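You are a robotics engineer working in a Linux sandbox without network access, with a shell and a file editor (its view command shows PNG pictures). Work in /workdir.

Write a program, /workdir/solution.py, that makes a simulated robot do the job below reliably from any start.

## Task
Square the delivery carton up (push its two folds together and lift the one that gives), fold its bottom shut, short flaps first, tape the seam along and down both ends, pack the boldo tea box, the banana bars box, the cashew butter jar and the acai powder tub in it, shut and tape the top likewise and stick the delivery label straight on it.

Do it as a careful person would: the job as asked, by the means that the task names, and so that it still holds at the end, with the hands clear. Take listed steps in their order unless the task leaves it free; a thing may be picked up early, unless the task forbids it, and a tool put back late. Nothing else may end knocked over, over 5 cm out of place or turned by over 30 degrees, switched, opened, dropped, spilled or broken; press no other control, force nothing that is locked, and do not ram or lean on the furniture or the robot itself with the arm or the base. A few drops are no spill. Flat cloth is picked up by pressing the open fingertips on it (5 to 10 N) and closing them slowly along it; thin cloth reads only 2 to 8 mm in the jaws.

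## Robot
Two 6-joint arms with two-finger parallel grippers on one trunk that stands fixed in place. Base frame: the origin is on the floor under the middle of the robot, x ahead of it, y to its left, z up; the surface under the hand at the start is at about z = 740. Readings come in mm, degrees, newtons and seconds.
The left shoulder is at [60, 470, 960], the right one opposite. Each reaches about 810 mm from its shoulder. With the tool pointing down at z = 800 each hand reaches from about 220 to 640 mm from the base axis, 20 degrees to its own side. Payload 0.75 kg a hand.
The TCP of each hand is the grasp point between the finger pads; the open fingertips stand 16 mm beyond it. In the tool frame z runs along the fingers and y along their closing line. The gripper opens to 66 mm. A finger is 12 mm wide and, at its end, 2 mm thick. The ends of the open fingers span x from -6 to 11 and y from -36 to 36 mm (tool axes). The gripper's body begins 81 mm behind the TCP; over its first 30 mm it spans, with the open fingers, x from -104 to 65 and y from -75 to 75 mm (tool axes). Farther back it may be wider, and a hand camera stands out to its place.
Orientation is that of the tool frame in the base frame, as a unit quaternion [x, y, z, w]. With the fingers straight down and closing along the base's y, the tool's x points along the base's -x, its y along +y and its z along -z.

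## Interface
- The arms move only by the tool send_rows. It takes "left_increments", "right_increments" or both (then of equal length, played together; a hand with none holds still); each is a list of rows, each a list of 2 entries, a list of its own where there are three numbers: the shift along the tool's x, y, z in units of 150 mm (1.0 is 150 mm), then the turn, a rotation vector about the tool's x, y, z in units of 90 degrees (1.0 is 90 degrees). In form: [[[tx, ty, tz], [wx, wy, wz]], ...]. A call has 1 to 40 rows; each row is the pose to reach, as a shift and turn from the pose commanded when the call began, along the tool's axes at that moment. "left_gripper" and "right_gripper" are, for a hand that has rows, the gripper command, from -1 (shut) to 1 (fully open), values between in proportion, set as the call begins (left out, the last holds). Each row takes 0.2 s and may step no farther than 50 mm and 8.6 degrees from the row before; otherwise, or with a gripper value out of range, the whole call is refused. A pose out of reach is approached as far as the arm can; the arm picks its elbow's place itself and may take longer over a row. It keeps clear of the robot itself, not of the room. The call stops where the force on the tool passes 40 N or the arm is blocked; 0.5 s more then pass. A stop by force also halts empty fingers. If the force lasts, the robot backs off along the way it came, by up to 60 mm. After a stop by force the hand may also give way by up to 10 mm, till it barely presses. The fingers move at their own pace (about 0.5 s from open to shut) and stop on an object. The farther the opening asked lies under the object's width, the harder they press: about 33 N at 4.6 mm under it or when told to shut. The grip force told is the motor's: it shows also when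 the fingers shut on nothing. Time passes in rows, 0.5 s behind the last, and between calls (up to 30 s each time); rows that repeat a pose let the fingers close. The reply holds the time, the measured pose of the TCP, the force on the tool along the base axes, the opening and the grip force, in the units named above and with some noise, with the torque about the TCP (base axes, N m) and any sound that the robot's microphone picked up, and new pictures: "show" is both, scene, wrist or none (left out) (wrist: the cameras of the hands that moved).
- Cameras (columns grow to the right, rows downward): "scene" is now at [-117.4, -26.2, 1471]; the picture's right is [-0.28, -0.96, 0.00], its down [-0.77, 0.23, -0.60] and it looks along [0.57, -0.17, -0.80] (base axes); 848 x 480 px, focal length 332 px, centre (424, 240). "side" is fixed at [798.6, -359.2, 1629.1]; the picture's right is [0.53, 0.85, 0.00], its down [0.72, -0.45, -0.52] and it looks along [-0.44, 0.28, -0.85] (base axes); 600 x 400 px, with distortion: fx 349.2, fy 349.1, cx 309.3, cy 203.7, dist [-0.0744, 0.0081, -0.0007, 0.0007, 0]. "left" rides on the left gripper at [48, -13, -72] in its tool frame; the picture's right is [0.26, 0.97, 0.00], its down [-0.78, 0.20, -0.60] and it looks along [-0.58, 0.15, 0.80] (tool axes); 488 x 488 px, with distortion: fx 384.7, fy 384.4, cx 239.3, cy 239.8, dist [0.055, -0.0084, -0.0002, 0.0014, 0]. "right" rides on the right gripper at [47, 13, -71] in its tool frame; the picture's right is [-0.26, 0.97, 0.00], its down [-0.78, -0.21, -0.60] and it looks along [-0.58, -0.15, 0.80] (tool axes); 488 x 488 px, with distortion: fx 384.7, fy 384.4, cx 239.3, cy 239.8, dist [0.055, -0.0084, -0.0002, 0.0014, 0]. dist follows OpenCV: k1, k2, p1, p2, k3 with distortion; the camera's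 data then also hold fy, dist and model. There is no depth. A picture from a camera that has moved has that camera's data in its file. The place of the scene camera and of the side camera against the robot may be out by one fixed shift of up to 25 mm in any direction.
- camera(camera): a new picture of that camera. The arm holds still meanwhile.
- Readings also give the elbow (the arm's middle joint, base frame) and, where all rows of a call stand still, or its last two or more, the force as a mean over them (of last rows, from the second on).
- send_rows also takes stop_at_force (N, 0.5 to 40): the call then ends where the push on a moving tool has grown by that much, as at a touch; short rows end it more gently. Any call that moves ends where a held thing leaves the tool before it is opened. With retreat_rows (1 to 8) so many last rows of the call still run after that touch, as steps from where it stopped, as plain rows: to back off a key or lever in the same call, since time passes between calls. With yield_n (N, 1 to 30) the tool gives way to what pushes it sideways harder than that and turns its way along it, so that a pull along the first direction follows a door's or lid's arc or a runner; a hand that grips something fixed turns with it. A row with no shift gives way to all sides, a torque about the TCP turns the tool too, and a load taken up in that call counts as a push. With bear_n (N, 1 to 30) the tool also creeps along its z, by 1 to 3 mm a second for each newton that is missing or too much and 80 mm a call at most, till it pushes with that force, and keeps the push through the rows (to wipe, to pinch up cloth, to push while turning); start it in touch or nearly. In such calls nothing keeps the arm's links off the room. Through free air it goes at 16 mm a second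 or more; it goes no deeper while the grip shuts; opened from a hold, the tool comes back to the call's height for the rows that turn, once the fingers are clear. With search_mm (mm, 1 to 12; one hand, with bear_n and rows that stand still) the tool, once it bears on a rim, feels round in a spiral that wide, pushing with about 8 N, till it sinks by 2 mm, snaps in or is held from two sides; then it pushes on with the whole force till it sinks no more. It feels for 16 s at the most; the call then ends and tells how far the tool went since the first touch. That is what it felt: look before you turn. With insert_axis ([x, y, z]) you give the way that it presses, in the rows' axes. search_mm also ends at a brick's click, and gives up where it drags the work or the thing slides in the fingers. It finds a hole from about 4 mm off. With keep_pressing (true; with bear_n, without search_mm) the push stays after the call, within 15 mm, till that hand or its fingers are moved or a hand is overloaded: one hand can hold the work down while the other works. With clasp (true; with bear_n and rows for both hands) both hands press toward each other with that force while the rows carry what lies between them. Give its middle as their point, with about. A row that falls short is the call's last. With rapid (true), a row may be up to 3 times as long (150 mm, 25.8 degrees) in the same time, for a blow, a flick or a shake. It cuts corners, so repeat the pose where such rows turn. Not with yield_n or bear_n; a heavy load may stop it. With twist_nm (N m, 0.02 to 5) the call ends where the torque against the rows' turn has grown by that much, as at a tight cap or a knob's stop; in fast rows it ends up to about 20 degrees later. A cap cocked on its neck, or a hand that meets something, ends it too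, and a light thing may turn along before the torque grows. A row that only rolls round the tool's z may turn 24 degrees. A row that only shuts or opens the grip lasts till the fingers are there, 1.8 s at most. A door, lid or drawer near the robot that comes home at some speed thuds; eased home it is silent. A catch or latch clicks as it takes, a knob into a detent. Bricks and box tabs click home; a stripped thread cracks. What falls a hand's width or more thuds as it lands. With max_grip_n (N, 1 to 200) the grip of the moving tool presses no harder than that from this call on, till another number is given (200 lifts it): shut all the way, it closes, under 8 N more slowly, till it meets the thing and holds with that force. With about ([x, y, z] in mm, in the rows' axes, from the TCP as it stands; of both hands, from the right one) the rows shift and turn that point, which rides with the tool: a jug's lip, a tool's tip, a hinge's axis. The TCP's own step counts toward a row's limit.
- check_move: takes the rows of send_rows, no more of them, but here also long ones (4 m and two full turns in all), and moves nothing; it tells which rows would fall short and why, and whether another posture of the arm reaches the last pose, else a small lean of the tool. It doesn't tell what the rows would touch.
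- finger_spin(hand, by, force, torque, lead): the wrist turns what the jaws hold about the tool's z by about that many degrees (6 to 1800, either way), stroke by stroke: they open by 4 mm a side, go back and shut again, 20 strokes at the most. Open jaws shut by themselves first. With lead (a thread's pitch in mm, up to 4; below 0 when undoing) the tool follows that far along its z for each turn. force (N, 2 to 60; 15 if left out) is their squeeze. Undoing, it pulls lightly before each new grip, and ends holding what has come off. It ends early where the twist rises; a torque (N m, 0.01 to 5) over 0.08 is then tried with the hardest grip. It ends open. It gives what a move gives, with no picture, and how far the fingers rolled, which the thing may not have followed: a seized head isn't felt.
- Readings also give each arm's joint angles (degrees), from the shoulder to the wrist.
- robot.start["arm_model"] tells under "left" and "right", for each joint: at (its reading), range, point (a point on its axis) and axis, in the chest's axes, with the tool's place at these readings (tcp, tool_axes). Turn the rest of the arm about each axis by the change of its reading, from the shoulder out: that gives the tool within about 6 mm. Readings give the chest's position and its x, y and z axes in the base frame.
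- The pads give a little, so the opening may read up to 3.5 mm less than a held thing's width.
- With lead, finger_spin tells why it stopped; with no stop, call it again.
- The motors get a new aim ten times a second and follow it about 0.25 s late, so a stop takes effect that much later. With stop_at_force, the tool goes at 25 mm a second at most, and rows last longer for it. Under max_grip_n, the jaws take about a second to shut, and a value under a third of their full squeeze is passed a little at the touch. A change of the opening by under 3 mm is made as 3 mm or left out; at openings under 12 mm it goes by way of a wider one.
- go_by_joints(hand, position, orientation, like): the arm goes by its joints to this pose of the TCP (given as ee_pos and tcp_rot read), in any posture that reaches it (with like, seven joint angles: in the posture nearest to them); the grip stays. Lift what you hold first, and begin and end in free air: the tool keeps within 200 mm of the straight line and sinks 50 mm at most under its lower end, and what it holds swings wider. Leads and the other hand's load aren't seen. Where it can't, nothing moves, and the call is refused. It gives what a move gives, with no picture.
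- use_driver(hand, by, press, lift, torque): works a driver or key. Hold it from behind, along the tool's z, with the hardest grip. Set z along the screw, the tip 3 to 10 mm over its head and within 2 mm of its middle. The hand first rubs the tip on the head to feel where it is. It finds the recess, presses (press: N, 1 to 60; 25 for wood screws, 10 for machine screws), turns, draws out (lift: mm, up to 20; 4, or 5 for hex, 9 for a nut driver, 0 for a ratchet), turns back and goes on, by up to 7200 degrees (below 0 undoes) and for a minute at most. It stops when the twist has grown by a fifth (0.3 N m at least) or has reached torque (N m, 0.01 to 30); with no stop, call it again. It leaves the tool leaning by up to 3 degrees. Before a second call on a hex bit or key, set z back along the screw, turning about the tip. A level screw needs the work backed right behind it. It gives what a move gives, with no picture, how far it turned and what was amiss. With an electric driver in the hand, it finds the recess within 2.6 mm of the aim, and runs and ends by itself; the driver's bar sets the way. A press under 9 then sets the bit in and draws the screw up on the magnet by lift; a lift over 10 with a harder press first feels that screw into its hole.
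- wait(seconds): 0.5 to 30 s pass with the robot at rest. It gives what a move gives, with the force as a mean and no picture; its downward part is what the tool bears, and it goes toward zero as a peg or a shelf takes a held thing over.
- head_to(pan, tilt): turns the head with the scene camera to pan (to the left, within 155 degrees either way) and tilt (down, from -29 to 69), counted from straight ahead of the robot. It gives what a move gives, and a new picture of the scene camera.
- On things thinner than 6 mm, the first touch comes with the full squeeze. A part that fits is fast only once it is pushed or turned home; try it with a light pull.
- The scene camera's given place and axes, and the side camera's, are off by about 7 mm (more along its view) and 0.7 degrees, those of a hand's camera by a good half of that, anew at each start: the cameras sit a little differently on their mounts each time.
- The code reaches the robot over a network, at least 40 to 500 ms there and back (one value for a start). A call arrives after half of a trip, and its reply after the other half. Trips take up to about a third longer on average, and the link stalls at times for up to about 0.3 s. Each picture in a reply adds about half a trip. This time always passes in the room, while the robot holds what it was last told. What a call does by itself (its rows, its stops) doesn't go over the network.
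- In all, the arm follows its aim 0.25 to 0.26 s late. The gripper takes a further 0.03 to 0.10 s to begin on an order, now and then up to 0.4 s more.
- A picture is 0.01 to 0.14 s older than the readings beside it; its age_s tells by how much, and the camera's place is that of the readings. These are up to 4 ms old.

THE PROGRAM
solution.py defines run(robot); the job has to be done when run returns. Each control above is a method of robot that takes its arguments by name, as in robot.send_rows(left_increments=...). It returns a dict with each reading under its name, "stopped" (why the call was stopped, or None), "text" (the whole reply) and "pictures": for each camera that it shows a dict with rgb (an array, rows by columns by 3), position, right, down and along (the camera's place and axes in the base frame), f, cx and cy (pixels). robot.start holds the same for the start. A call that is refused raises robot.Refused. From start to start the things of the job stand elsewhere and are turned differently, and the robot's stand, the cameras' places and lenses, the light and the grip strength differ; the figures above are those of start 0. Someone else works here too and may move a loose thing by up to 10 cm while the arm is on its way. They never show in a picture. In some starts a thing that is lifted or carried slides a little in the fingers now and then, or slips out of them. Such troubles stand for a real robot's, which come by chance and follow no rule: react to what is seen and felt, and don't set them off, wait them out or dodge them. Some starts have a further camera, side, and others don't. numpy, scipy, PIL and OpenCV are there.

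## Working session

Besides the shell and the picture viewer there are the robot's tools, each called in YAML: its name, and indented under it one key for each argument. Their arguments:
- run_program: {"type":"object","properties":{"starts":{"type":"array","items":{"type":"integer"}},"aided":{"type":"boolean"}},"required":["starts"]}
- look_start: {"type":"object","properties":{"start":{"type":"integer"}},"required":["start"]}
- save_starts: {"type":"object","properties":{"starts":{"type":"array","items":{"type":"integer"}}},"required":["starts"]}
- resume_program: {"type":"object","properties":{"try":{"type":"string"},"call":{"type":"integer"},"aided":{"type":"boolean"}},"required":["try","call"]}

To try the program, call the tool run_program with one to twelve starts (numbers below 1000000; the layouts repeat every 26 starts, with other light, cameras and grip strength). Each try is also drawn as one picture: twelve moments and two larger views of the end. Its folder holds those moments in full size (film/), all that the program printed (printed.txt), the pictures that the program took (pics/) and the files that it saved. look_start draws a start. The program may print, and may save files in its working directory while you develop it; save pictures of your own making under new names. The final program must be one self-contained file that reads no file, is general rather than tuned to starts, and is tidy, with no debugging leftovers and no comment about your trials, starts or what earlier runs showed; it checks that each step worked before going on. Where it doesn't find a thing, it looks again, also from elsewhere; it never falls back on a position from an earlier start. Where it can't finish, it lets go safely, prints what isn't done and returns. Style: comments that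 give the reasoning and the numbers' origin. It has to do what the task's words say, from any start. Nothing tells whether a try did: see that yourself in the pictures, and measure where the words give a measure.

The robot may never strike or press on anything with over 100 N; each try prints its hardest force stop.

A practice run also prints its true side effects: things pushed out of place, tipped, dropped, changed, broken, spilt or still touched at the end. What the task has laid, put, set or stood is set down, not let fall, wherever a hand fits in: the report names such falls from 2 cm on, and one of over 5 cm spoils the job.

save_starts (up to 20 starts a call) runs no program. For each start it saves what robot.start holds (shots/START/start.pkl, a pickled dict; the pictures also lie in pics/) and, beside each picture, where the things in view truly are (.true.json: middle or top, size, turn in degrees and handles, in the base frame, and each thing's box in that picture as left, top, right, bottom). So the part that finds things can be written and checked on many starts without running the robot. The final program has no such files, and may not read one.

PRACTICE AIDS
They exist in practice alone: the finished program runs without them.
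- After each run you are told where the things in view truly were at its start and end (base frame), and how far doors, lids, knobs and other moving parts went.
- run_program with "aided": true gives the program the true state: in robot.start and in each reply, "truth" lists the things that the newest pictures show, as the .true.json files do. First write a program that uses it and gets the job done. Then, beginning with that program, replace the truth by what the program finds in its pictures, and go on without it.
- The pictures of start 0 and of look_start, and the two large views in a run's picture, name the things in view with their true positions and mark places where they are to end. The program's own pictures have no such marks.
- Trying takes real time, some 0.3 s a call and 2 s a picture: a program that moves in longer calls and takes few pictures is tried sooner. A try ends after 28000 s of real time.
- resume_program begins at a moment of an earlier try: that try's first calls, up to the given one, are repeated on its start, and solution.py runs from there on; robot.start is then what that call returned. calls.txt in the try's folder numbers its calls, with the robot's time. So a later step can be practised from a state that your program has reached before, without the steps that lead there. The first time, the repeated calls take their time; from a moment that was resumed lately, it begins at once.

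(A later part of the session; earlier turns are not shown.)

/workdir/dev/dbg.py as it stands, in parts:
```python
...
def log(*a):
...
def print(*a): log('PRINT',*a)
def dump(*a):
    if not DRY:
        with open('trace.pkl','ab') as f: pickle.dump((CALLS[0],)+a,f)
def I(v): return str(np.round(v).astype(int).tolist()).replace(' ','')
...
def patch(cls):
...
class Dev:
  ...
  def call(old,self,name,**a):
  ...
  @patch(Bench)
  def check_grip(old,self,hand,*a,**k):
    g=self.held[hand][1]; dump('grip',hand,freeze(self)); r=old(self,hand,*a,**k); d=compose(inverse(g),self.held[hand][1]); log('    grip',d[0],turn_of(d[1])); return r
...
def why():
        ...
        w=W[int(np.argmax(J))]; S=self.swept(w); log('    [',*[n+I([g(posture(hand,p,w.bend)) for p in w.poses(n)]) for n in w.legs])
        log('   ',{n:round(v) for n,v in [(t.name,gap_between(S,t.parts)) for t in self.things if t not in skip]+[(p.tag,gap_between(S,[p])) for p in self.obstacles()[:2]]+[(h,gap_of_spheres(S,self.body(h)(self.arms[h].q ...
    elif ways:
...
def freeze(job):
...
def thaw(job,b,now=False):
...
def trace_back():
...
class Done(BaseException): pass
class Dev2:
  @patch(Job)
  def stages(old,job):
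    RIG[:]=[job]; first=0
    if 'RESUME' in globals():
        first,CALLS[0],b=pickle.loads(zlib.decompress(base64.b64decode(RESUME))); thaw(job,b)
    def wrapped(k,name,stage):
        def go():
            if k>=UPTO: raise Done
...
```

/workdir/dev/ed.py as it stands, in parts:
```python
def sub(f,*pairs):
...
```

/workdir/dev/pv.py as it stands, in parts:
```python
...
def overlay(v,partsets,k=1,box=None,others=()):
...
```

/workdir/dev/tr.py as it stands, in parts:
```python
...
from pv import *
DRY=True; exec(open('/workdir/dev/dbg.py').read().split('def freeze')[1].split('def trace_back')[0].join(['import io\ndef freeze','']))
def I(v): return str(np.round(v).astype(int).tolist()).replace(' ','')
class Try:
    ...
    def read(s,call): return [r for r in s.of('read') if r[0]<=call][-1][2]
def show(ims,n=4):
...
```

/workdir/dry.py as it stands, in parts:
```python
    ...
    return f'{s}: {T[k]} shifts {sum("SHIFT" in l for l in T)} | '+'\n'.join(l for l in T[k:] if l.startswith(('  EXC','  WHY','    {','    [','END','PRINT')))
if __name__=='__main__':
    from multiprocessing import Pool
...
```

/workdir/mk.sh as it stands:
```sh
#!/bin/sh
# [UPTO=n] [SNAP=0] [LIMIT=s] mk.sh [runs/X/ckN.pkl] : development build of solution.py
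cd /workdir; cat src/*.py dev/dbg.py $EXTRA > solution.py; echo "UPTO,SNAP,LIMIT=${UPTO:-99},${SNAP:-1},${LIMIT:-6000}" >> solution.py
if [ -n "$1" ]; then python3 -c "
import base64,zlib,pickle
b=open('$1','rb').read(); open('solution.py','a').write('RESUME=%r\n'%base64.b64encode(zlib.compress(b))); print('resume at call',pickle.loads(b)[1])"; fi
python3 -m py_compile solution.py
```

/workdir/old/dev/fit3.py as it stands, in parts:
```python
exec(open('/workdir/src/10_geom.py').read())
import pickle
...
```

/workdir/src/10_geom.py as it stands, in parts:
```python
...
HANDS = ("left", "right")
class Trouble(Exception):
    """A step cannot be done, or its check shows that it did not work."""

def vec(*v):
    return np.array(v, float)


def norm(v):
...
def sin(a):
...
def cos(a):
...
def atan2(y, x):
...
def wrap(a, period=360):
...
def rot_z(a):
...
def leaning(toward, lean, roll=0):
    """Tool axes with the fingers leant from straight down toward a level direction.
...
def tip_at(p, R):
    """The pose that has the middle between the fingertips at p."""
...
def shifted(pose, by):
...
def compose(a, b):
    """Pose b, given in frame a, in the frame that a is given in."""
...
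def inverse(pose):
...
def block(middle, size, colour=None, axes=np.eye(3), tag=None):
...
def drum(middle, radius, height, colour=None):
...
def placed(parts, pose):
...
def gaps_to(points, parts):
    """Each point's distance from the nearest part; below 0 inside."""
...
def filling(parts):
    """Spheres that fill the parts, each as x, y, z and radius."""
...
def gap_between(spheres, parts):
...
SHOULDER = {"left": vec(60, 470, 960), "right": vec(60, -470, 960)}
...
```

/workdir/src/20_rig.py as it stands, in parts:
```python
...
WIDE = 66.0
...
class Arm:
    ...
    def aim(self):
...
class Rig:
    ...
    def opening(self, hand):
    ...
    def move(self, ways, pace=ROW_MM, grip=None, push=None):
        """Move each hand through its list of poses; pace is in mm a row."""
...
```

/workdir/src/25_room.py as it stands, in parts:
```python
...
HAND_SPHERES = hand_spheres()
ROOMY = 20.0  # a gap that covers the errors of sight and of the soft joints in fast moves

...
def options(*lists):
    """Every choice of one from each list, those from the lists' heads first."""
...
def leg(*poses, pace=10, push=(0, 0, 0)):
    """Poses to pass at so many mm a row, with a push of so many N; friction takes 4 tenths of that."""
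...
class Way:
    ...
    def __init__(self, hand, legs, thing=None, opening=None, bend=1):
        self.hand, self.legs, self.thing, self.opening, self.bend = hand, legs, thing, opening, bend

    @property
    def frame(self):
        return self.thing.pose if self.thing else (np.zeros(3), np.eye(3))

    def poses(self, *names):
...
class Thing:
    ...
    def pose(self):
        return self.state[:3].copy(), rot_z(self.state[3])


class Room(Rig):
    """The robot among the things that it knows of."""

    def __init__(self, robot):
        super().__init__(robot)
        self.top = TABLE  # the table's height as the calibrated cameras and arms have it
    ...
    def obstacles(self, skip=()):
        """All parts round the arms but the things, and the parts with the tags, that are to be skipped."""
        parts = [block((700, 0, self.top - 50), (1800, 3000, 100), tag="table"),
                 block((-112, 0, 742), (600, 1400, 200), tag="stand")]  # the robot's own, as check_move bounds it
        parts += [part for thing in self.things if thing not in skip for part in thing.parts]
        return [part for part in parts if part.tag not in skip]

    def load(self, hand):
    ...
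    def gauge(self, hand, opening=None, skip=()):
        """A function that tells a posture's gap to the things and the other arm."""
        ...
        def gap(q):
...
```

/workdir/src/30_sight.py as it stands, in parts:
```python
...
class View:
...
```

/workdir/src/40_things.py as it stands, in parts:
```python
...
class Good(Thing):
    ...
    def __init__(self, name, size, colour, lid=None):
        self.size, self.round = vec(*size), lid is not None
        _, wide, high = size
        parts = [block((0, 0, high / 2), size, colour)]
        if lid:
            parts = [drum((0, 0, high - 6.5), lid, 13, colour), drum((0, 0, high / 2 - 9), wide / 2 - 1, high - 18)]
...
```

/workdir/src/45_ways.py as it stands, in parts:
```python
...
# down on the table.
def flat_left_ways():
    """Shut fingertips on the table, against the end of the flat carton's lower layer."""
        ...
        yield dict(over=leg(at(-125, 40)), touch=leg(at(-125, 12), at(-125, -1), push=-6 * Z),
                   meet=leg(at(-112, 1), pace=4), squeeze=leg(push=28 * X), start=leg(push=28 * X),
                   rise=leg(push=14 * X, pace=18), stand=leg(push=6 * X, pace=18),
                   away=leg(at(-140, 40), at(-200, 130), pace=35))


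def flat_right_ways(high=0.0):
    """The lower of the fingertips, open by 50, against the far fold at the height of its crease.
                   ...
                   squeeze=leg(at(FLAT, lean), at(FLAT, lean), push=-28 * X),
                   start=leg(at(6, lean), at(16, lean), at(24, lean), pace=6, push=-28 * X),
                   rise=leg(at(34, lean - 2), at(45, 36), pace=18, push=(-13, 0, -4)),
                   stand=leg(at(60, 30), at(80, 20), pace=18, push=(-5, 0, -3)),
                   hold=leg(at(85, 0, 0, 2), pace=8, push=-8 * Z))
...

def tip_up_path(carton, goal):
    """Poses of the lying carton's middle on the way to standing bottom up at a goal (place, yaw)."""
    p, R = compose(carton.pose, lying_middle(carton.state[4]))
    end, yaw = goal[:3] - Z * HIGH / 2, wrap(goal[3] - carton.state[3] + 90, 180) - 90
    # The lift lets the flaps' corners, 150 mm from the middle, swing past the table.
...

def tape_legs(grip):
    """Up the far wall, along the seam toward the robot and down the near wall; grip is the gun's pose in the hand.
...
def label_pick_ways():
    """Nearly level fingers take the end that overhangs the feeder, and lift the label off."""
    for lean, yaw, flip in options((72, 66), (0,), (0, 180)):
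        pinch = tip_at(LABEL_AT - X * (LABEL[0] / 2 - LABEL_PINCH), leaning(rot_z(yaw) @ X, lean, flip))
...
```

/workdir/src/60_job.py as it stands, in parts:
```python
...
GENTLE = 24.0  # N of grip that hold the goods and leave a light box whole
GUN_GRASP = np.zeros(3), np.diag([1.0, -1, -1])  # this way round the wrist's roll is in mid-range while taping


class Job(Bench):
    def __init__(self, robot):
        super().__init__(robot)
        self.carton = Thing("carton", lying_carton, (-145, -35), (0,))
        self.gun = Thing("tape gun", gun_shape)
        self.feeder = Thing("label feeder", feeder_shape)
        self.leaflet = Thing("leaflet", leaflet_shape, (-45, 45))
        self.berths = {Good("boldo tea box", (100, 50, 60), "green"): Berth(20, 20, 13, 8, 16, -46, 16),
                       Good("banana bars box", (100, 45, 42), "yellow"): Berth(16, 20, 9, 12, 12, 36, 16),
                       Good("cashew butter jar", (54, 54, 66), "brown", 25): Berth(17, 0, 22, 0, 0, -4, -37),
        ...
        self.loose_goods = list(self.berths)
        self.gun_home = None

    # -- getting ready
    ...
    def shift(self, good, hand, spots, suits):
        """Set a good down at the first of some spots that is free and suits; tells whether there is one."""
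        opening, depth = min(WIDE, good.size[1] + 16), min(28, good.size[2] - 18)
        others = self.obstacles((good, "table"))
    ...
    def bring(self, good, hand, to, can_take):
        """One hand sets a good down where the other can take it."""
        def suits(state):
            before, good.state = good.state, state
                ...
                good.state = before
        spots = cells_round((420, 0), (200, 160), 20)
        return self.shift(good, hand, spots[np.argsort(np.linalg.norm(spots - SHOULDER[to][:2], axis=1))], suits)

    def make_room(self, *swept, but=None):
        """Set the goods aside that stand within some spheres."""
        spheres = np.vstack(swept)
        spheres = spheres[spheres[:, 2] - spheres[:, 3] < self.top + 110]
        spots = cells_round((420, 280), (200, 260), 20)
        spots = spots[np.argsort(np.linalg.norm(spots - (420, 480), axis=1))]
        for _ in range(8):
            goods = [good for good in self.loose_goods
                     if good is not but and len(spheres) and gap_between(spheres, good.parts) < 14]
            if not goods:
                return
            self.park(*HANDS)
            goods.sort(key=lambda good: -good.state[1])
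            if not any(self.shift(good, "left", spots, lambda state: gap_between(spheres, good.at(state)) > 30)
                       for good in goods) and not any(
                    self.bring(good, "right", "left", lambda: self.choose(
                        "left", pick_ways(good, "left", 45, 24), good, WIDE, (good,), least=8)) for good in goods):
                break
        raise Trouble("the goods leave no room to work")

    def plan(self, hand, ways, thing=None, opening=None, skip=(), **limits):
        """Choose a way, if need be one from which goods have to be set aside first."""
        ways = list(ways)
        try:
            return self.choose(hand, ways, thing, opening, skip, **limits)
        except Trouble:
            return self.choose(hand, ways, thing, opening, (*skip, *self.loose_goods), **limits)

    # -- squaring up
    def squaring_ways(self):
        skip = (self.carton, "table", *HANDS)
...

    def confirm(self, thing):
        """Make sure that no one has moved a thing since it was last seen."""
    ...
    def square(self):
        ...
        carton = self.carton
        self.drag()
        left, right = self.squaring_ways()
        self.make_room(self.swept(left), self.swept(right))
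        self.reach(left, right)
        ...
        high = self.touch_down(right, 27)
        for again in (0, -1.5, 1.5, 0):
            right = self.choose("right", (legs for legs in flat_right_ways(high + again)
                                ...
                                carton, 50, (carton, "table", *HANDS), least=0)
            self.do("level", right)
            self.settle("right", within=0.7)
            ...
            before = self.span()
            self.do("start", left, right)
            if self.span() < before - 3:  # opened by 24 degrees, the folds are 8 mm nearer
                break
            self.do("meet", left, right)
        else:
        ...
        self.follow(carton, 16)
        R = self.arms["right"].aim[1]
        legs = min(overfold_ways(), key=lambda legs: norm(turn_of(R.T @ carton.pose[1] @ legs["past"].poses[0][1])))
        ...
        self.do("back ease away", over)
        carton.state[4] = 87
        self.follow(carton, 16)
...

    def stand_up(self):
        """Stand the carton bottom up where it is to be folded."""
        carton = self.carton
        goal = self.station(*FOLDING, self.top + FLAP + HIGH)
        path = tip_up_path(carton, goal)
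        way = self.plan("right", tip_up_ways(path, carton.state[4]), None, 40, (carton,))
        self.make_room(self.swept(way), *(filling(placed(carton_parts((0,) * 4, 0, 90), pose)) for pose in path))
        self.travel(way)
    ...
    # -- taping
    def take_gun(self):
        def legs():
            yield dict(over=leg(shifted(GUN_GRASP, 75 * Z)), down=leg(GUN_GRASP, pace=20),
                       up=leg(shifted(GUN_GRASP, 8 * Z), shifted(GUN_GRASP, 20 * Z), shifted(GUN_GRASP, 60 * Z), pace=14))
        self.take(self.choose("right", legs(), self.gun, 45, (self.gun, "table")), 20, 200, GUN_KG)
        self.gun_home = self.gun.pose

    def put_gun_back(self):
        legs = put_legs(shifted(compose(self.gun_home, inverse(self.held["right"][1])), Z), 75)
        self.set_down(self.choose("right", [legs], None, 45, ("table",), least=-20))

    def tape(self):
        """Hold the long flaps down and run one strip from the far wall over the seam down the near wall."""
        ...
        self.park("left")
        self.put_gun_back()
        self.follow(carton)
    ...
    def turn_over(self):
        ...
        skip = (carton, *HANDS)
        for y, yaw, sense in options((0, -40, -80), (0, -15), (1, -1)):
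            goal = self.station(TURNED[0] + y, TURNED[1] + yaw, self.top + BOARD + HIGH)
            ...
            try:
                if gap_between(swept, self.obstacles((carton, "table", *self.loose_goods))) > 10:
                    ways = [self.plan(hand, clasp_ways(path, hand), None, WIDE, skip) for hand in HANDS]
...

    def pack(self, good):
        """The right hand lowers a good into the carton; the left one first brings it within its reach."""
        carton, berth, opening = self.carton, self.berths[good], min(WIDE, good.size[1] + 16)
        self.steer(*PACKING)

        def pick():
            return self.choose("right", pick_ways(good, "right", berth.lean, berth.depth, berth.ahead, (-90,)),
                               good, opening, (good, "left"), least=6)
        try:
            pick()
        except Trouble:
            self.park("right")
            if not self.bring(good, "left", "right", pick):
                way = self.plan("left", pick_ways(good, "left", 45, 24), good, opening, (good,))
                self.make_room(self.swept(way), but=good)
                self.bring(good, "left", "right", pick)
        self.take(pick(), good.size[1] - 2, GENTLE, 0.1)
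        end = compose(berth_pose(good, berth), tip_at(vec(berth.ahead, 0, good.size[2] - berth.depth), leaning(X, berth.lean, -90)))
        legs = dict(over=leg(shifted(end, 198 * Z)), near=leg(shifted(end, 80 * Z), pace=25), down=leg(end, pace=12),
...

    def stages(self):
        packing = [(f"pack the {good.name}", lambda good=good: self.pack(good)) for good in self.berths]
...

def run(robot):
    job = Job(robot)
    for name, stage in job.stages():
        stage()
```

```bash
cd /workdir && python3 - <<'E'
import sys; sys.path.insert(0,'dev')
from ed import *
W='src/45_ways.py'; J='src/60_job.py'; B='src/50_bench.py'
sub(W,'''def flat_left_ways():''','''def pulled(state, goal, x):
    """The flat carton's states as a point on it is pulled to its place at a goal.

    It trails behind that point as if its weight rested on a ring of radius 140.
    """
    def point(state):
        return state[:3] + rot_z(state[3]) @ X * x
    states, step = [state], (point(goal) - point(state)) / 4
    for _ in range(4):
        lever = rot_z(states[-1][3]) @ X * (x - SHORT / 2)
        yaw = states[-1][3] + atan2(np.cross(lever, step)[2], lever @ lever + 140 ** 2)
        states.append(np.r_[point(states[-1]) + step - rot_z(yaw) @ X * x, yaw, FLAT])
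    return states


def pull_ways(states, x):
    """Upright fingertips, pressed on the flat carton, hold better than the table does."""
    for yaw in (0, 90, -90, 180):
        on = [compose((state[:3], rot_z(state[3])), tip_at(vec(x, 0, 10), leaning(Y, 0, yaw))) for state in states]
        yield dict(over=leg(shifted(on[0], 35 * Z)), slide=leg(*on, pace=12, push=-16 * Z),
                   away=leg(shifted(on[-1], 35 * Z), pace=20))


def flat_left_ways():''',
'''start=leg(push=28 * X),
''','''start=leg(push=28 * X),
                   harder=leg(push=38 * X), hardest=leg(push=48 * X),
''',
'''pace=6, push=-28 * X),
''','''pace=6, push=-28 * X),
                   harder=leg(push=-38 * X), hardest=leg(push=-48 * X),
''')
cut(J,'    def squaring_ways','    def confirm','''    def squaring_ways(self, least=3):
        """Both hands' ways to open the carton where it lies, if it can also be stood up from there."""
        carton, skip = self.carton, (self.carton, "table", *HANDS)
        if abs(carton.state[3] + 92) > 15:
            raise Trouble("the carton lies askew")
        self.tip_up_way(np.r_[carton.state[:4], 90], least)
        return (self.plan("left", flat_left_ways(), carton, 0, skip, least=least),
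                self.plan("right", flat_right_ways(), carton, 50, skip, least=least))

    def drag(self):
        """Pull the flat carton toward a place where both hands reach its folds."""
        carton, start = self.carton, self.carton.state
        fixed = self.obstacles((carton, "table", "stand", *self.loose_goods))
        room = min(10, gap_between(filling(carton.parts), fixed) - 3)
        for y, yaw, ahead in options((-160, -135, -190, -110, -85), (-90, -97, -83, -104), (0, -20, 20)):
            x = max(NEAREST + 10, NEAREST + 105 - self.inside_table(vec(NEAREST, y - 40))) + ahead
            goal = vec(x, y, start[2], yaw, FLAT)
            if gap_between(filling(carton.at(goal)), fixed) < 10 or not carton.allows(goal, lambda: self.squaring_ways(10)):
                continue
            pulls = {x: pulled(start, goal, x) for x in range(-75, 230, 15)}
            for x in sorted(pulls, key=lambda x: abs(pulls[x][-1][3] - goal[3])):
                swept = np.vstack([filling(carton.at(state)) for state in pulls[x][1:]])
                way = possible(self.plan, "right", pull_ways(pulls[x], x), None, 0, (carton, "table"))
                if way and gap_between(swept, fixed) > room:
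                    self.make_room(swept, self.swept(way), *carton.allows(goal, lambda: [*map(self.swept, self.squaring_ways())]))
                    self.travel(way)
                    self.confirm(carton)
                    self.do("slide away", way)
                    carton.state = pulls[x][-1]
                    self.park("right")
                    return self.follow(carton, 60)
        raise Trouble("there is no place to square the carton up")

''')
cut(J,'        self.drag()\n','        self.make_room(self.swept(left), self.swept(right))','''        for _ in range(5):
            if not possible(self.squaring_ways, 6):
                self.drag()
        left, right = self.squaring_ways()
''')
sub(J,'''(0, -1.5, 1.5, 0):''','''(0.5, 2, -0.5):''',
'''            self.do("start", left, right)
            if self.span() < before - 3:  # opened by 24 degrees, the folds are 8 mm nearer
                break
''','''            if any(self.do(push, left, right) or self.span() < before - 3  # at 24 degrees the folds are 8 mm nearer
                   for push in ("start", "harder", "hardest")):
                break
''',
'''    def stand_up(self):''','''    def tip_up_way(self, state, least=0):
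        goal = self.station(*FOLDING, self.top + FLAP + HIGH)
        path = tip_up_path(state, goal)
        return goal, path, self.plan("right", tip_up_ways(path, state[4]), None, 40, (self.carton, "left"), least=least)

    def stand_up(self):''',
'''        goal = self.station(*FOLDING, self.top + FLAP + HIGH)
        path = tip_up_path(carton, goal)
        way = self.plan("right", tip_up_ways(path, carton.state[4]), None, 40, (carton,))
''','''        goal, path, way = self.tip_up_way(carton.state)
''')
sub(W,'def tip_up_path(carton, goal):','def tip_up_path(state, goal):','compose(carton.pose, lying_middle(carton.state[4]))','compose((state[:3], rot_z(state[3])), lying_middle(state[4]))','wrap(goal[3] - carton.state[3] + 90, 180)','wrap(goal[3] - state[3] + 90, 180)')
sub('src/25_room.py','''        return self.state[:3].copy(), rot_z(self.state[3])
''','''        return self.state[:3].copy(), rot_z(self.state[3])

    def allows(self, state, planning):
        """What some planning would give with the thing in another state; None if it would fail."""
        before, self.state = self.state, state
        plan, self.state = possible(planning), before
        return plan
''')
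sub('src/10_geom.py','''def vec(*v):''','''def possible(action, *arguments, **more):
    """What an action gives; None if it cannot be done."""
    try:
        return action(*arguments, **more)
    except Trouble:
        return None


def vec(*v):''')
cut(J,'        def suits(state):','        spots = cells_round((420, 0)','')
sub(J,"SHOULDER[to][:2], axis=1))], suits)","SHOULDER[to][:2], axis=1))],\n                          lambda state: good.allows(state, can_take))")
cut(J,'    def take_gun','    def tape(self)','''    def take_gun(self):
        self.take(self.choose("right", gun_pick_ways(), self.gun, 45, (self.gun, "table")), 20, 200, GUN_KG)
        self.held["right"] = self.gun, inverse(GUN_GRASP)

    def put_gun_back(self):
        home = self.gun.state
        ways = [put_legs(compose((home[:3] + Z, rot_z(home[3] + yaw)), inverse(self.held["right"][1])), 75) for yaw in ASKEW]
        self.set_down(self.choose("right", ways, None, 45, ("table",)))

''')
sub(J,'''GUN_GRASP = np.zeros(3), np.diag([1.0, -1, -1])  # this way round the wrist's roll is in mid-range while taping
''','',"        self.gun_home = None\n","")
sub(W,'''def tape_legs(grip):''','''GUN_GRASP = np.zeros(3), np.diag([1.0, -1, -1])  # this way round the wrist's roll is in mid-range while taping
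ASKEW = 0, 5, -5, 10, -10                        # where the roll's range ends; the handle turns straight in the jaws


def gun_pick_ways():
    for yaw in ASKEW:
        grasp = compose((np.zeros(3), rot_z(yaw)), GUN_GRASP)
        yield dict(over=leg(shifted(grasp, 75 * Z)), down=leg(grasp, pace=20),
                   up=leg(*(shifted(grasp, up * Z) for up in (8, 20, 60)), pace=14))


def tape_legs(grip):''')
E
./mk.sh; UPTO=6 ./mk.sh;  ./dry.py 6 14 20 15 19 17 10 24 3 22| cut -c1-330
```

```text
6: == 1 square the carton up #1 t4 real 0 shifts 0 |   EXC sol.Trouble: there is no place to square the carton up < drag:1769 < square:1793 < go:2168
END #1 t4 real 5
14: == 1 square the carton up #1 t3 real 0 shifts 2 |   EXC sol.Trouble: out of reach: right [493. -99. 869.] from [40. 51. 45.  0. 84. 37.] < tracks:403 < move:412 < do:683 < do:2113 < square:1822 < go:2168
END #43 t90 real 4
20: == 5 turn the carton over #114 t273 real 6 shifts 1 |   EXC sol.Trouble: the hands have no room to turn the carton over < turn_over:1970 < go:2168
END #114 t273 real 8
15: == 5 turn the carton over #131 t312 real 8 shifts 2 | END #147 t362 real 10
19: == 5 turn the carton over #109 t264 real 7 shifts 1 | END #125 t315 real 9
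17: == 1 square the carton up #1 t4 real 0 shifts 0 (same)  to square the carton up < drag:1769 < square:1793 < go:2168
10: == 2 stand it bottom up #35 t90 real 3 shifts 1 |   EXC sol.Trouble: the goods leave no room to work < make_room:1727 < stand_up:1839 < go:2168
END #36 t93 real 3
24: == 5 turn the carton over #133 t308 real 8 shifts 3 | END #149 t357 real 10
3: == 5 turn the carton over #123 t295 real 7 shifts 4 | END #164 t396 real 11
22: == 4 tape the bottom #113 t276 real 9 shifts 5 |   EXC sol.Trouble: the right hand has no room or reach for its next move < choose:607 < choose:2121 < put_gun_back:1918 < tape:1951 < go:2168
  WHY right ['over', 'down', 'up'] 5 reachable of 5 [-19. -18. -17. -15. -14.]
    [ over[-14] down[-14,-14] up[-11]
    {'table': 5, 'stand': -14}
END #152 t366 real 10
```

```bash
cd /workdir/dev && cat > t1.py <<'E'
from tr import *
ims=[]
for s in (22,18,17,13,6,4,0):
    st=pickle.load(open(f'/workdir/shots/{s}/start.pkl','rb'))
    if 'side' in st['pictures']:
        v=View('side',st['pictures']['side'],None); print(s,v.eye,st['chest position'])
        ims.append(overlay(v,[[block((-112, 0, 742), (600, 1400, 200))]],1.4))
show(ims[:4],2)
E
python3 t1.py
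```

```text
22 [ 826.  -576.6 1556.1] [-0.1, 0.1, 960.1]
18 [1295.   190.4 1637.5] [-0.1, -0.1, 959.9]
17 [1100.3   -3.8 1396.2] [-0.2, 0.1, 960.1]
13 [ 850.6  395.8 1903.9] [-0.0, -0.1, 960.1]
6 [  62.1 -818.4 1554.6] [0.2, 0.1, 959.9]
4 [ -19.2  560.7 1842.7] [-0.0, -0.1, 960.1]
0 [ 798.6 -359.2 1629.1] [-0.1, 0.0, 960.0]
```

View /workdir/v/a.png

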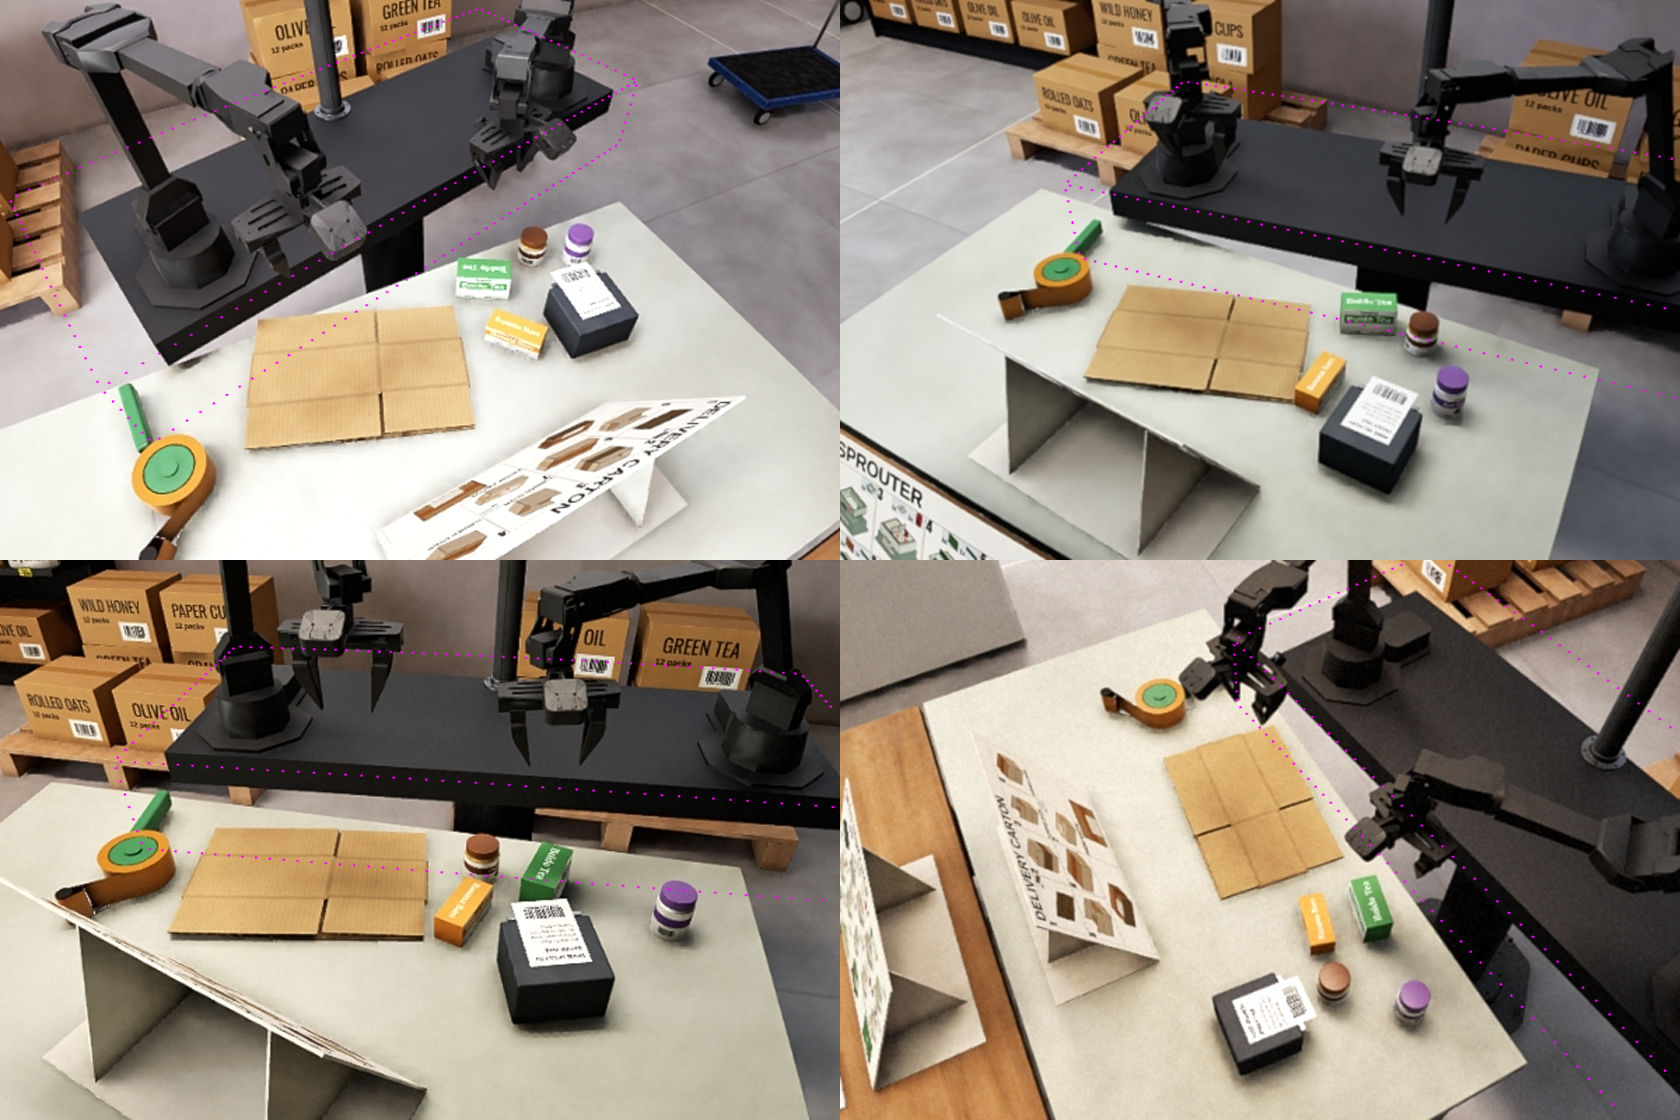

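```bash
cd /workdir/dev && cat > t1.py <<'E'
from tr import *
for P in ({22:(155,340),18:(271,193),17:(168,192)},{22:(167,364),18:(272,217),17:(173,225)}):
    A=np.zeros((3,3)); b=np.zeros(3)
    for s,p in P.items():
        v=View('side',pickle.load(open(f'/workdir/shots/{s}/start.pkl','rb'))['pictures']['side'],None); r=v.rays(vec(*p)[None]/1.4)[0]; M=np.eye(3)-np.outer(r,r); A+=M; b+=M@v.eye
    print(np.linalg.solve(A,b))
E
python3 t1.py
```

```text
[ 166.8 -596.5  843.3]
[ 167.4 -603.4  776.7]
```

```bash
cd /workdir && python3 - <<'E'
import sys; sys.path.insert(0,'dev')
from ed import *
W='src/45_ways.py'; J='src/60_job.py'; B='src/50_bench.py'; R='src/25_room.py'
sub(R,'''        parts = [block((700, 0, self.top - 50), (1800, 3000, 100), tag="table"),
                 block((-112, 0, 742), (600, 1400, 200), tag="stand")]  # the robot's own, as check_move bounds it
''','''        parts = [block((700, 0, self.top - 50), (1800, 3000, 100), tag="table"), *STAND]
''','''ROOMY = 20.0''','''# The robot's own stand, as pictures and check_move bound it: a slab and the arms' feet.
STAND = [block((0, 0, 806), (360, 1220, 72)), *(drum((*at[:2], 875), 85, 70) for at in SHOULDER.values())]
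ROOMY = 20.0''',
'''hand, legs, thing, opening, bend

    @property
    def frame(self):
        return self.thing.pose if self.thing else (np.zeros(3), np.eye(3))''','''hand, legs, thing, opening, bend
        self.offset = np.zeros(3)  # what a touch has shown the thing to be off by

    @property
    def frame(self):
        return shifted(self.thing.pose if self.thing else (np.zeros(3), np.eye(3)), self.offset)''')
cut(W,'def flat_right_ways','def tip_up_path','''def flat_right_ways():
    """The lower of the fingertips, open by 50, against the far fold at the height of its crease.

    Pushed on that line the carton's middle bulges, and the tip lifts the fold along its arc. Then
    both tips on the upper wall take it past square, to 134 degrees; it springs back to about 90.
    """
    for lean, tilt, flip in options((42, 38, 48), (0, 6, 10), (0, 180)):
        def at(corner, lean, out=0, up=0):
            R = leaning(-X, lean)
            fold = vec(LONG / 2 + 1 + SHORT * cos(corner) + out, 0, 2.3 + SHORT * sin(corner) + up)
            return tip_at(fold + 26 * R[:, 1], R @ rot_z(flip))

        def on(corner, up=0):
            R = leaning(-X, tilt * (corner - 90) / 44, flip)
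            return tip_at(vec(LONG / 2 - 29 + SHORT * cos(corner), 0, 5 + SHORT * sin(corner) + up + 26 * abs(R[2, 1])), R)
        yield dict(over=leg(at(FLAT, lean, 15, 35)),
                   touch=leg(at(FLAT, lean, 15, 5), at(FLAT, lean, 15, -9), push=-6 * Z),
                   level=leg(at(FLAT, lean, 12), at(FLAT, lean, 5), pace=5), meet=leg(at(FLAT, lean), pace=4),
                   squeeze=leg(at(FLAT, lean), at(FLAT, lean), push=-28 * X),
                   start=leg(at(6, lean), at(16, lean), at(24, lean), pace=6, push=-28 * X),
                   harder=leg(push=-38 * X), hardest=leg(push=-48 * X),
                   rise=leg(at(34, lean - 2), at(45, 36), pace=18, push=(-13, 0, -4)),
                   stand=leg(at(60, 30), at(80, 20), pace=18, push=(-5, 0, -3)),
                   hold=leg(at(85, 0, 0, 2), pace=8, push=-8 * Z),
                   past=leg(*map(on, (90, 100, 115, 128, 134)), pace=15, push=-6 * Z),
                   back=leg(*map(on, (120, 105, 90)), pace=12, push=-4 * Z),
                   ease=leg(on(90, 10), pace=2), away=leg(on(90, 35), pace=20))


''')
cut(J,'        for again in','            self.do("level", right)','''        for again in (0.5, 2, -0.5):
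            right.offset = (high + again) * Z
''')
cut(J,'        R = self.arms["right"].aim[1]','        carton.state[4] = 87','''        right.offset = (high - 1) * Z
        self.do("past", right)
        self.call("wait", seconds=10)  # the creases set in about that time
        self.do("back ease away", right)
''')
sub(J,'(carton, "table", "stand", *self','(carton, "table", *self')
sub('dev/dbg.py',"[(p.tag,gap_between(S,[p])) for p in self.obstacles()[:2]]","[('table',gap_between(S,self.obstacles()[:1])),('stand',gap_between(S,STAND))]")
E
UPTO=6 ./mk.sh;  ./dry.py 6 14 20 17 10 22| cut -c1-330; tail -5 /tmp/dry/10/log.txt; cat > dev/plot.py <<'E'
"""top view of a dry run's last state"""
from tr import *
def plot(j,title=''):
    a=np.full((440,720,3),255,np.uint8); px=lambda P:np.int32(np.c_[300-P[:,1]/2,480-P[:,0]/2])
    for parts,n in [(STAND,''),(j.table.parts,'')]+[(t.parts,t.name[:4]) for t in j.things]:
        for p in parts:
            C=np.array([(cos(k),sin(k),1) for k in range(0,360,20)] if p.round else list(itertools.product((-1,1),repeat=3)))*p.half@p.axes.T+p.middle
            cv2.polylines(a,[cv2.convexHull(px(C))],True,(0,0,0))
        cv2.putText(a,n,px(parts[0].middle[None])[0],0,.4,(0,0,255))
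    cv2.putText(a,title,(5,15),0,.5,(255,0,0)); return a
if __name__=='__main__':
    ims=[]
    for s in sys.argv[1:]:
        class F: start=None
        j=Job(F); thaw(j,open(f'/tmp/dry/{s}/end.pkl','rb').read()); ims.append(plot(j,s))
    show(ims,2)
E
python3 - <<'E'
import sys; sys.path.insert(0,'dev')
from ed import *
sub('dev/dbg.py',"    if not DRY:\n        for c in('scene'","    open('end.pkl','wb').write(freeze(RIG[0]))\n    if not DRY:\n        for c in('scene'")
E
UPTO=6 ./mk.sh;  ./dry.py 6 14 20 17 10 22 >/dev/null; cd dev; python3 plot.py 6 14 20 17 10 22
```

```text
6: == 1 square the carton up #1 t4 real 0 shifts 0 |   EXC sol.Trouble: there is no place to square the carton up < drag:1768 < square:1792 < go:2163
END #1 t4 real 5
14: == 5 turn the carton over #124 t285 real 7 shifts 2 |   EXC sol.Trouble: the hands have no room to turn the carton over < turn_over:1965 < go:2163
END #124 t285 real 9
20: == 5 turn the carton over #114 t273 real 7 shifts 1 (same) e no room to turn the carton over < turn_over:1965 < go:2163
17: == 1 square the carton up #1 t4 real 0 shifts 0 (same)  to square the carton up < drag:1768 < square:1792 < go:2163
10: == 2 stand it bottom up #35 t90 real 4 shifts 1 |   EXC sol.Trouble: the goods leave no room to work < make_room:1726 < stand_up:1834 < go:2163
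END #36 t93 real 4
22: == 5 turn the carton over #158 t381 real 11 shifts 5 | END #174 t432 real 15
    chose R ['touch', 'level'] [0] gap 48 [-13,31,107,47,63,-44]
== 2 stand it bottom up #35 t90 real 4
    chose R ['pinch', 'carry'] [3] gap 14 [80,14,139,-99,63,62]
  EXC sol.Trouble: the goods leave no room to work < make_room:1726 < stand_up:1834 < go:2163
END #36 t93 real 4
```

View /workdir/v/a.png

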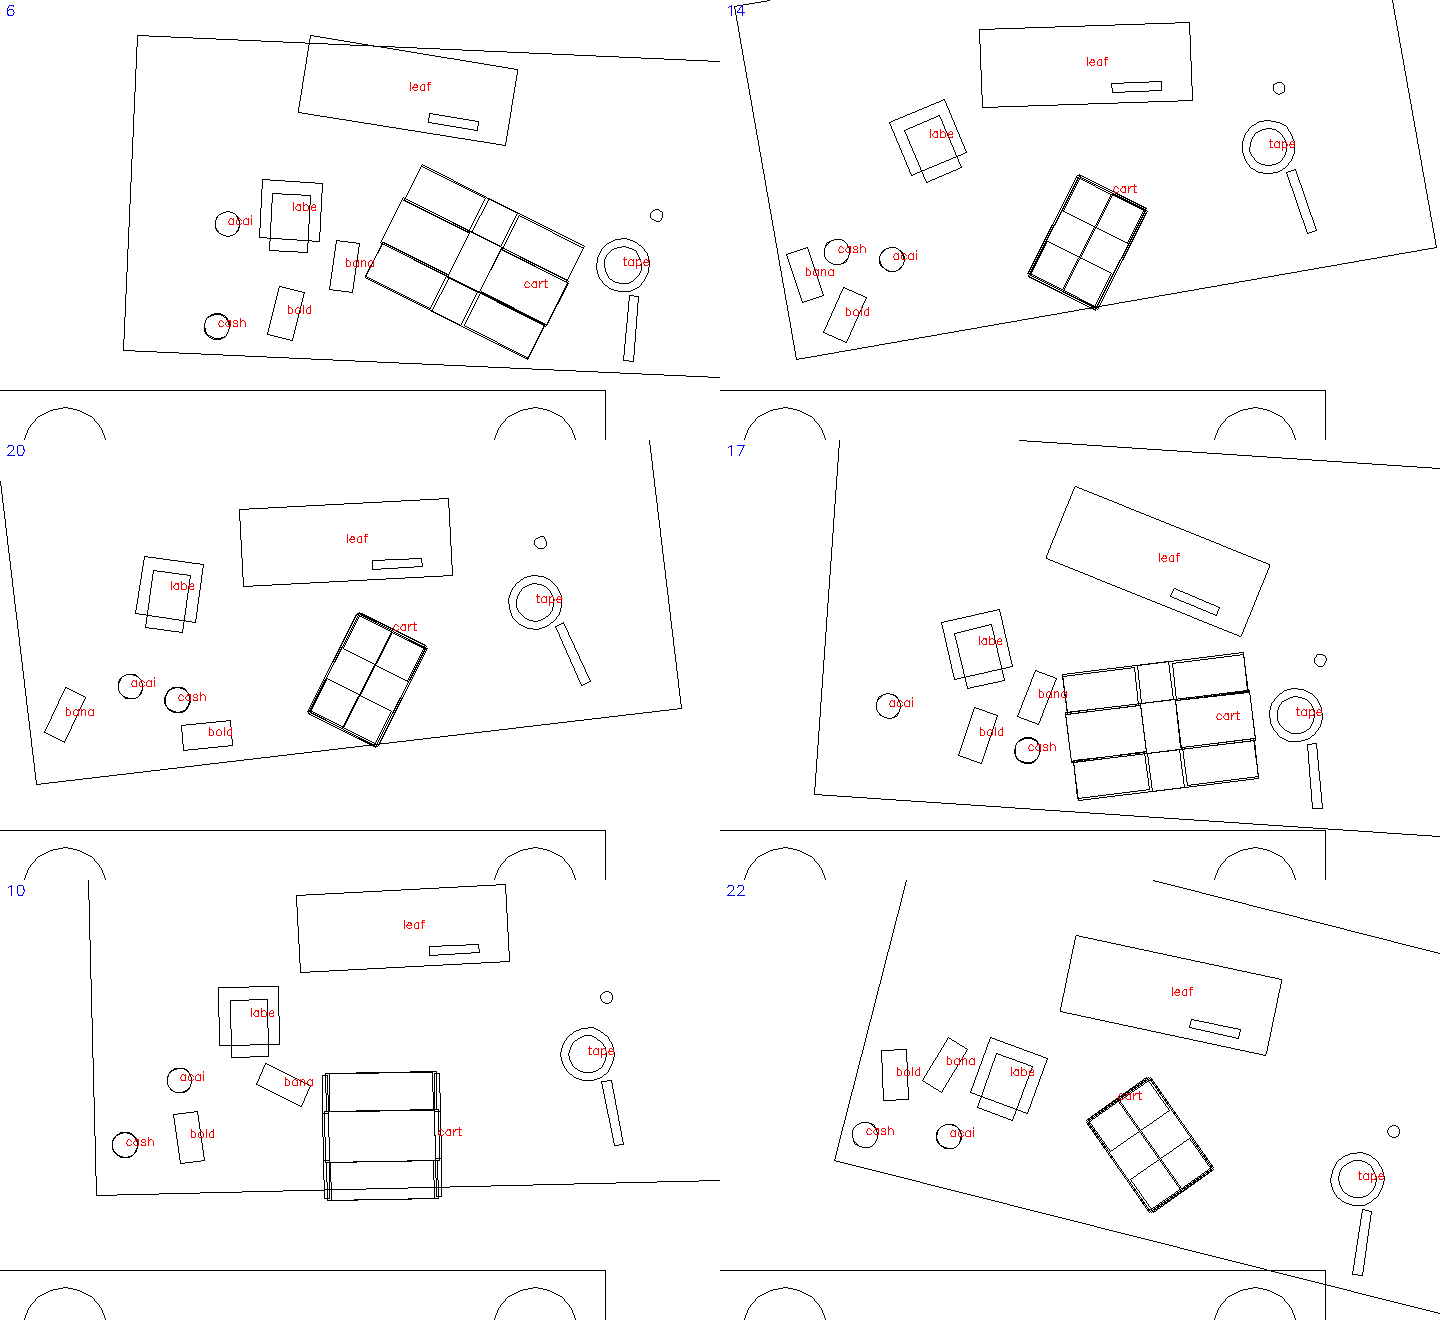

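```bash
cd /workdir && python3 - <<'E'
import sys; sys.path.insert(0,'dev')
from ed import *
W='src/45_ways.py'; J='src/60_job.py'; B='src/50_bench.py'; R='src/25_room.py'
sub(J,"options((0, -40, -80), (0, -15), (1, -1))","options((0, -40, 40, -80, 80), (0, 15, -15, 30), (1, -1))",
"options((-160, -135, -190, -110, -85), (-90, -97, -83, -104), (0, -20, 20))","options((-160, -135, -190, -110, -215, -85), (-90, -83, -97, -76, -104), (0, -20, 20, -35))",
"abs(carton.state[3] + 92) > 15","abs(carton.state[3] + 90) > 19")
cut(J,'    def squaring_ways','    def drag','''    def squaring_ways(self, least=3):
        """Both hands' ways to open the carton where it lies, and the room that this and standing it up take."""
        carton, skip = self.carton, (self.carton, "table", *HANDS)
        if abs(carton.state[3] + 90) > 19:
            raise Trouble("the carton lies askew")
        left = self.plan("left", flat_left_ways(), carton, 0, skip, least=least)
        right = self.plan("right", flat_right_ways(), carton, 50, skip, least=least)
        _, _, swept = self.tip_up_way(np.r_[carton.state[:4], 90], least)
        return left, right, np.vstack([self.swept(left), self.swept(right), swept])

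''')
sub(J,'''            if gap_between(filling(carton.at(goal)), fixed) < 10 or not carton.allows(goal, lambda: self.squaring_ways(10)):
''','''            there = gap_between(filling(carton.at(goal)), fixed) > 10 and carton.allows(goal, lambda: self.squaring_ways(9))
            if not there:
''',"*carton.allows(goal, lambda: [*map(self.swept, self.squaring_ways())]))","there[2])",
'''        left, right = self.squaring_ways()
        self.make_room(self.swept(left), self.swept(right))''','''        left, right, swept = self.squaring_ways()
        self.make_room(swept)''',
'''        return goal, path, self.plan("right", tip_up_ways(path, state[4]), None, 40, (self.carton, "left"), least=least)
''','''        way = self.plan("right", tip_up_ways(path, state[4]), None, 40, (self.carton, "left"), least=least)
        return goal, way, np.vstack([self.swept(way), *(filling(placed(carton_parts((0,) * 4, 0, 90), pose)) for pose in path)])
''','''        goal, path, way = self.tip_up_way(carton.state)
        self.make_room(self.swept(way), *(filling(placed(carton_parts((0,) * 4, 0, 90), pose)) for pose in path))
''','''        goal, way, swept = self.tip_up_way(carton.state)
        self.make_room(swept)
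''',"possible(self.squaring_ways, 6)","possible(self.squaring_ways)")
cut(J,'    def make_room','    def plan','''    def make_room(self, *swept, but=None):
        """Set the goods aside that stand within some spheres."""
        spheres = np.vstack(swept)
        spheres = spheres[spheres[:, 2] - spheres[:, 3] < self.top + 110]

        def aside(good, hand):
            side = np.sign(SHOULDER[hand][1])
            spots = cells_round((420, 280 if hand == "left" else -800), (200, 260), 20)
            spots = spots[gaps_to(np.c_[spots, np.full(len(spots), self.top + 30)], self.gun.parts) > 110]
            return self.shift(good, hand, spots[np.argsort(np.linalg.norm(spots - (420, 480 * side), axis=1))],
                              lambda state: gap_between(spheres, good.at(state)) > 30)

        def across(good, hand):
            return self.bring(good, hand, "left", lambda: self.choose(
                "left", pick_ways(good, "left", 45, 24), good, WIDE, (good,), least=8))
        for _ in range(8):
            goods = [good for good in self.loose_goods
                     if good is not but and len(spheres) and gap_between(spheres, good.parts) < 14]
            if not goods:
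                return
            self.park(*HANDS)
            goods.sort(key=lambda good: -good.state[1])
            if not any(move(good, hand) for move, hand in ((aside, "left"), (aside, "right"), (across, "right")) for good in goods):
                break
        raise Trouble("the goods leave no room to work")

''')
sub(B,'''    def check_grip(''','''    def withdraw(self):
        """After a trouble: let go of the carton, draw the hands back, and note what has dropped out of them."""
        for hand in HANDS:
            arm = self.arms[hand]
            if hand in self.held and self.opening(hand) < 9:
                self.let_go(hand, 30)
            elif hand not in self.held and self.opening(hand) < 9:
                self.grip(**{hand: 20})
            (p, R), gap = arm.aim, self.gauge(hand)
            if gap(arm.q) < ROOMY:
                back = 0 if hand in self.held else -R[:, 2]
                for way in ([40 * back + 10 * Z, 80 * back + 30 * Z], [30 * back + 10 * Z, 80 * Z], [80 * Z], [30 * Z]):
                    if possible(self.move, {hand: [(p + by, R) for by in way]}, 20):
                        break

    def check_grip(''')
sub(J,'''    def stages(self):''','''    def recover(self):
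        """Get the hands free and clear, and see afresh where everything is."""
        self.withdraw()
        for hand, (thing, _) in list(self.held.items()):
            self.put_back(hand, 45 if thing is self.gun else WIDE)
        self.find(*self.things)

    def stages(self):''')
cut(J,'    def put_gun_back','    def tape(self)','')
sub(J,'self.put_gun_back()','self.put_back("right", 45)')
sub(B,'''    def withdraw(''','''    def put_back(self, hand, opening):
        thing, grip = self.held[hand]
        poses = [compose((thing.state[:3] + Z, rot_z(thing.state[3] + yaw)), inverse(grip)) for yaw in ASKEW]
        self.set_down(self.choose(hand, (put_legs(pose, 75) for pose in poses), None, opening, ("table",), least=0))

    def withdraw(''')
cut(J,'def run(robot)',None,'''def run(robot):
    job = Job(robot)
    stages, troubles = job.stages(), []
    while stages and len(troubles) < 3:
        try:
            if troubles:
                job.recover()
            stages[0][1]()
            stages, troubles = stages[1:], []
        except Trouble as why:
            troubles.append(why)
    if stages:
        possible(job.recover)
        print(f"Gave up, as {troubles[-1]}. Not done: " + "; ".join(name for name, _ in stages) + ".")
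''')
sub('dev/dbg.py',"class Dev2:\n","""class Dev2:
  @patch(Job)
  def recover(old,job):
    if DRY: raise Done
    log('  RECOVER')
    try: old(job)
    except Exception: trace_back(); raise
""")
E
./mk.sh;  ./dry.py 6 14 20 17 10 22 24 0| cut -c1-330
```

```text
6: == 12 stick the label on #321 t759 real 24 shifts 6 |   EXC sol.Trouble: the left hand has no room or reach for its next move < choose:609 < choose:2157 < label:2039 < go:2210
  WHY left ['over', 'down', 'up'] 8 reachable of 4 [-15. -15. -10. -10.  -6.  -6.]
    [ over[12] down[-6] up[49]
    {'carton': -6}
END #321 t759 real 24
14: == 12 stick the label on #325 t751 real 17 shifts 6 | END #344 t796 real 18
20: == 12 stick the label on #316 t743 real 18 shifts 6 | END #335 t788 real 19
17: == 12 stick the label on #334 t785 real 32 shifts 7 (same)  next move < choose:609 < choose:2157 < label:2039 < go:2210
10: == 12 stick the label on #317 t737 real 16 shifts 5 | END #336 t783 real 17
22: == 12 stick the label on #320 t749 real 19 shifts 6 | END #339 t794 real 20
24: == 7 pack the banana bars box #159 t389 real 11 shifts 2 |   EXC sol.Trouble: the left hand has no room or reach for its next move < choose:609 < choose:2157 < plan:1760 < pack:2017 < go:2210
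  WHY left ['over', 'down', 'up'] 0 reachable of 4 []
    [('over', 1261), ('down', 1262), ('up', 1261)]
    [('over', 1261), ('down', 1262), ('up', 1261)]
END #160 t391 real 11
0: == 12 stick the label on #310 t733 real 18 shifts 5 | END #329 t778 real 18
```

```bash
cd /workdir && python3 - <<'E'
import sys; sys.path.insert(0,'dev')
from ed import *
W='src/45_ways.py'; J='src/60_job.py'; B='src/50_bench.py'; R='src/25_room.py'
sub(W,"options((72, 66), (0,), (0, 180))","options((72, 66), (0, -10, 10, -20), (0, 180))")
sub(J,'''lambda state: gap_between(spheres, good.at(state)) > 30)''','''lambda state: gap_between(spheres, good.at(state)) > 30
                              and (hand == "left" or good.allows(state, lambda: self.packing_pick(good, 10))))''',
'''        def pick():
            return self.choose("right", pick_ways(good, "right", berth.lean, berth.depth, berth.ahead, (-90,)),
                               good, opening, (good, "left"), least=6)
        try:
            pick()
        except Trouble:
            self.park("right")
            if not self.bring(good, "left", "right", pick):
                way = self.plan("left", pick_ways(good, "left", 45, 24), good, opening, (good,))
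                self.make_room(self.swept(way), but=good)
                self.bring(good, "left", "right", pick)
        self.take(pick(), good.size[1] - 2, GENTLE, 0.1)
''','''        def fetch():
            return self.bring(good, "left", "right", lambda: self.packing_pick(good, 10))
        if not possible(self.packing_pick, good):
            self.park("right")
            if not fetch():
                way = self.plan("left", pick_ways(good, "left", 45, 24), good, good.opening, (good,))
                self.make_room(self.swept(way), but=good)
                fetch()
        self.take(self.packing_pick(good), good.size[1] - 2, GENTLE, 0.1)
''','''    def pack(self, good):''','''    def packing_pick(self, good, least=4):
        berth = self.berths[good]
        return self.choose("right", pick_ways(good, "right", berth.lean, berth.depth, berth.ahead, (-90,)),
                           good, good.opening, (good, "left"), least=least)

    def pack(self, good):''',"carton, berth, opening = self.carton, self.berths[good], min(WIDE, good.size[1] + 16)","carton, berth = self.carton, self.berths[good]",
"opening, depth = min(WIDE, good.size[1] + 16), min","opening, depth = good.opening, min")
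sub('src/40_things.py',"        _, wide, high = size\n","        _, wide, high = size\n        self.opening = min(WIDE, wide + 16)\n")
E
./mk.sh;  ./dry.py 6 17 24 3| cut -c1-330
```

```text
6: == 12 stick the label on #318 t753 real 24 shifts 6 | END #337 t799 real 25
17: == 12 stick the label on #330 t775 real 31 shifts 7 | END #349 t820 real 32
24: == 12 stick the label on #294 t697 real 17 shifts 4 | END #313 t741 real 18
3: == 12 stick the label on #345 t799 real 19 shifts 8 | END #364 t844 real 20
```

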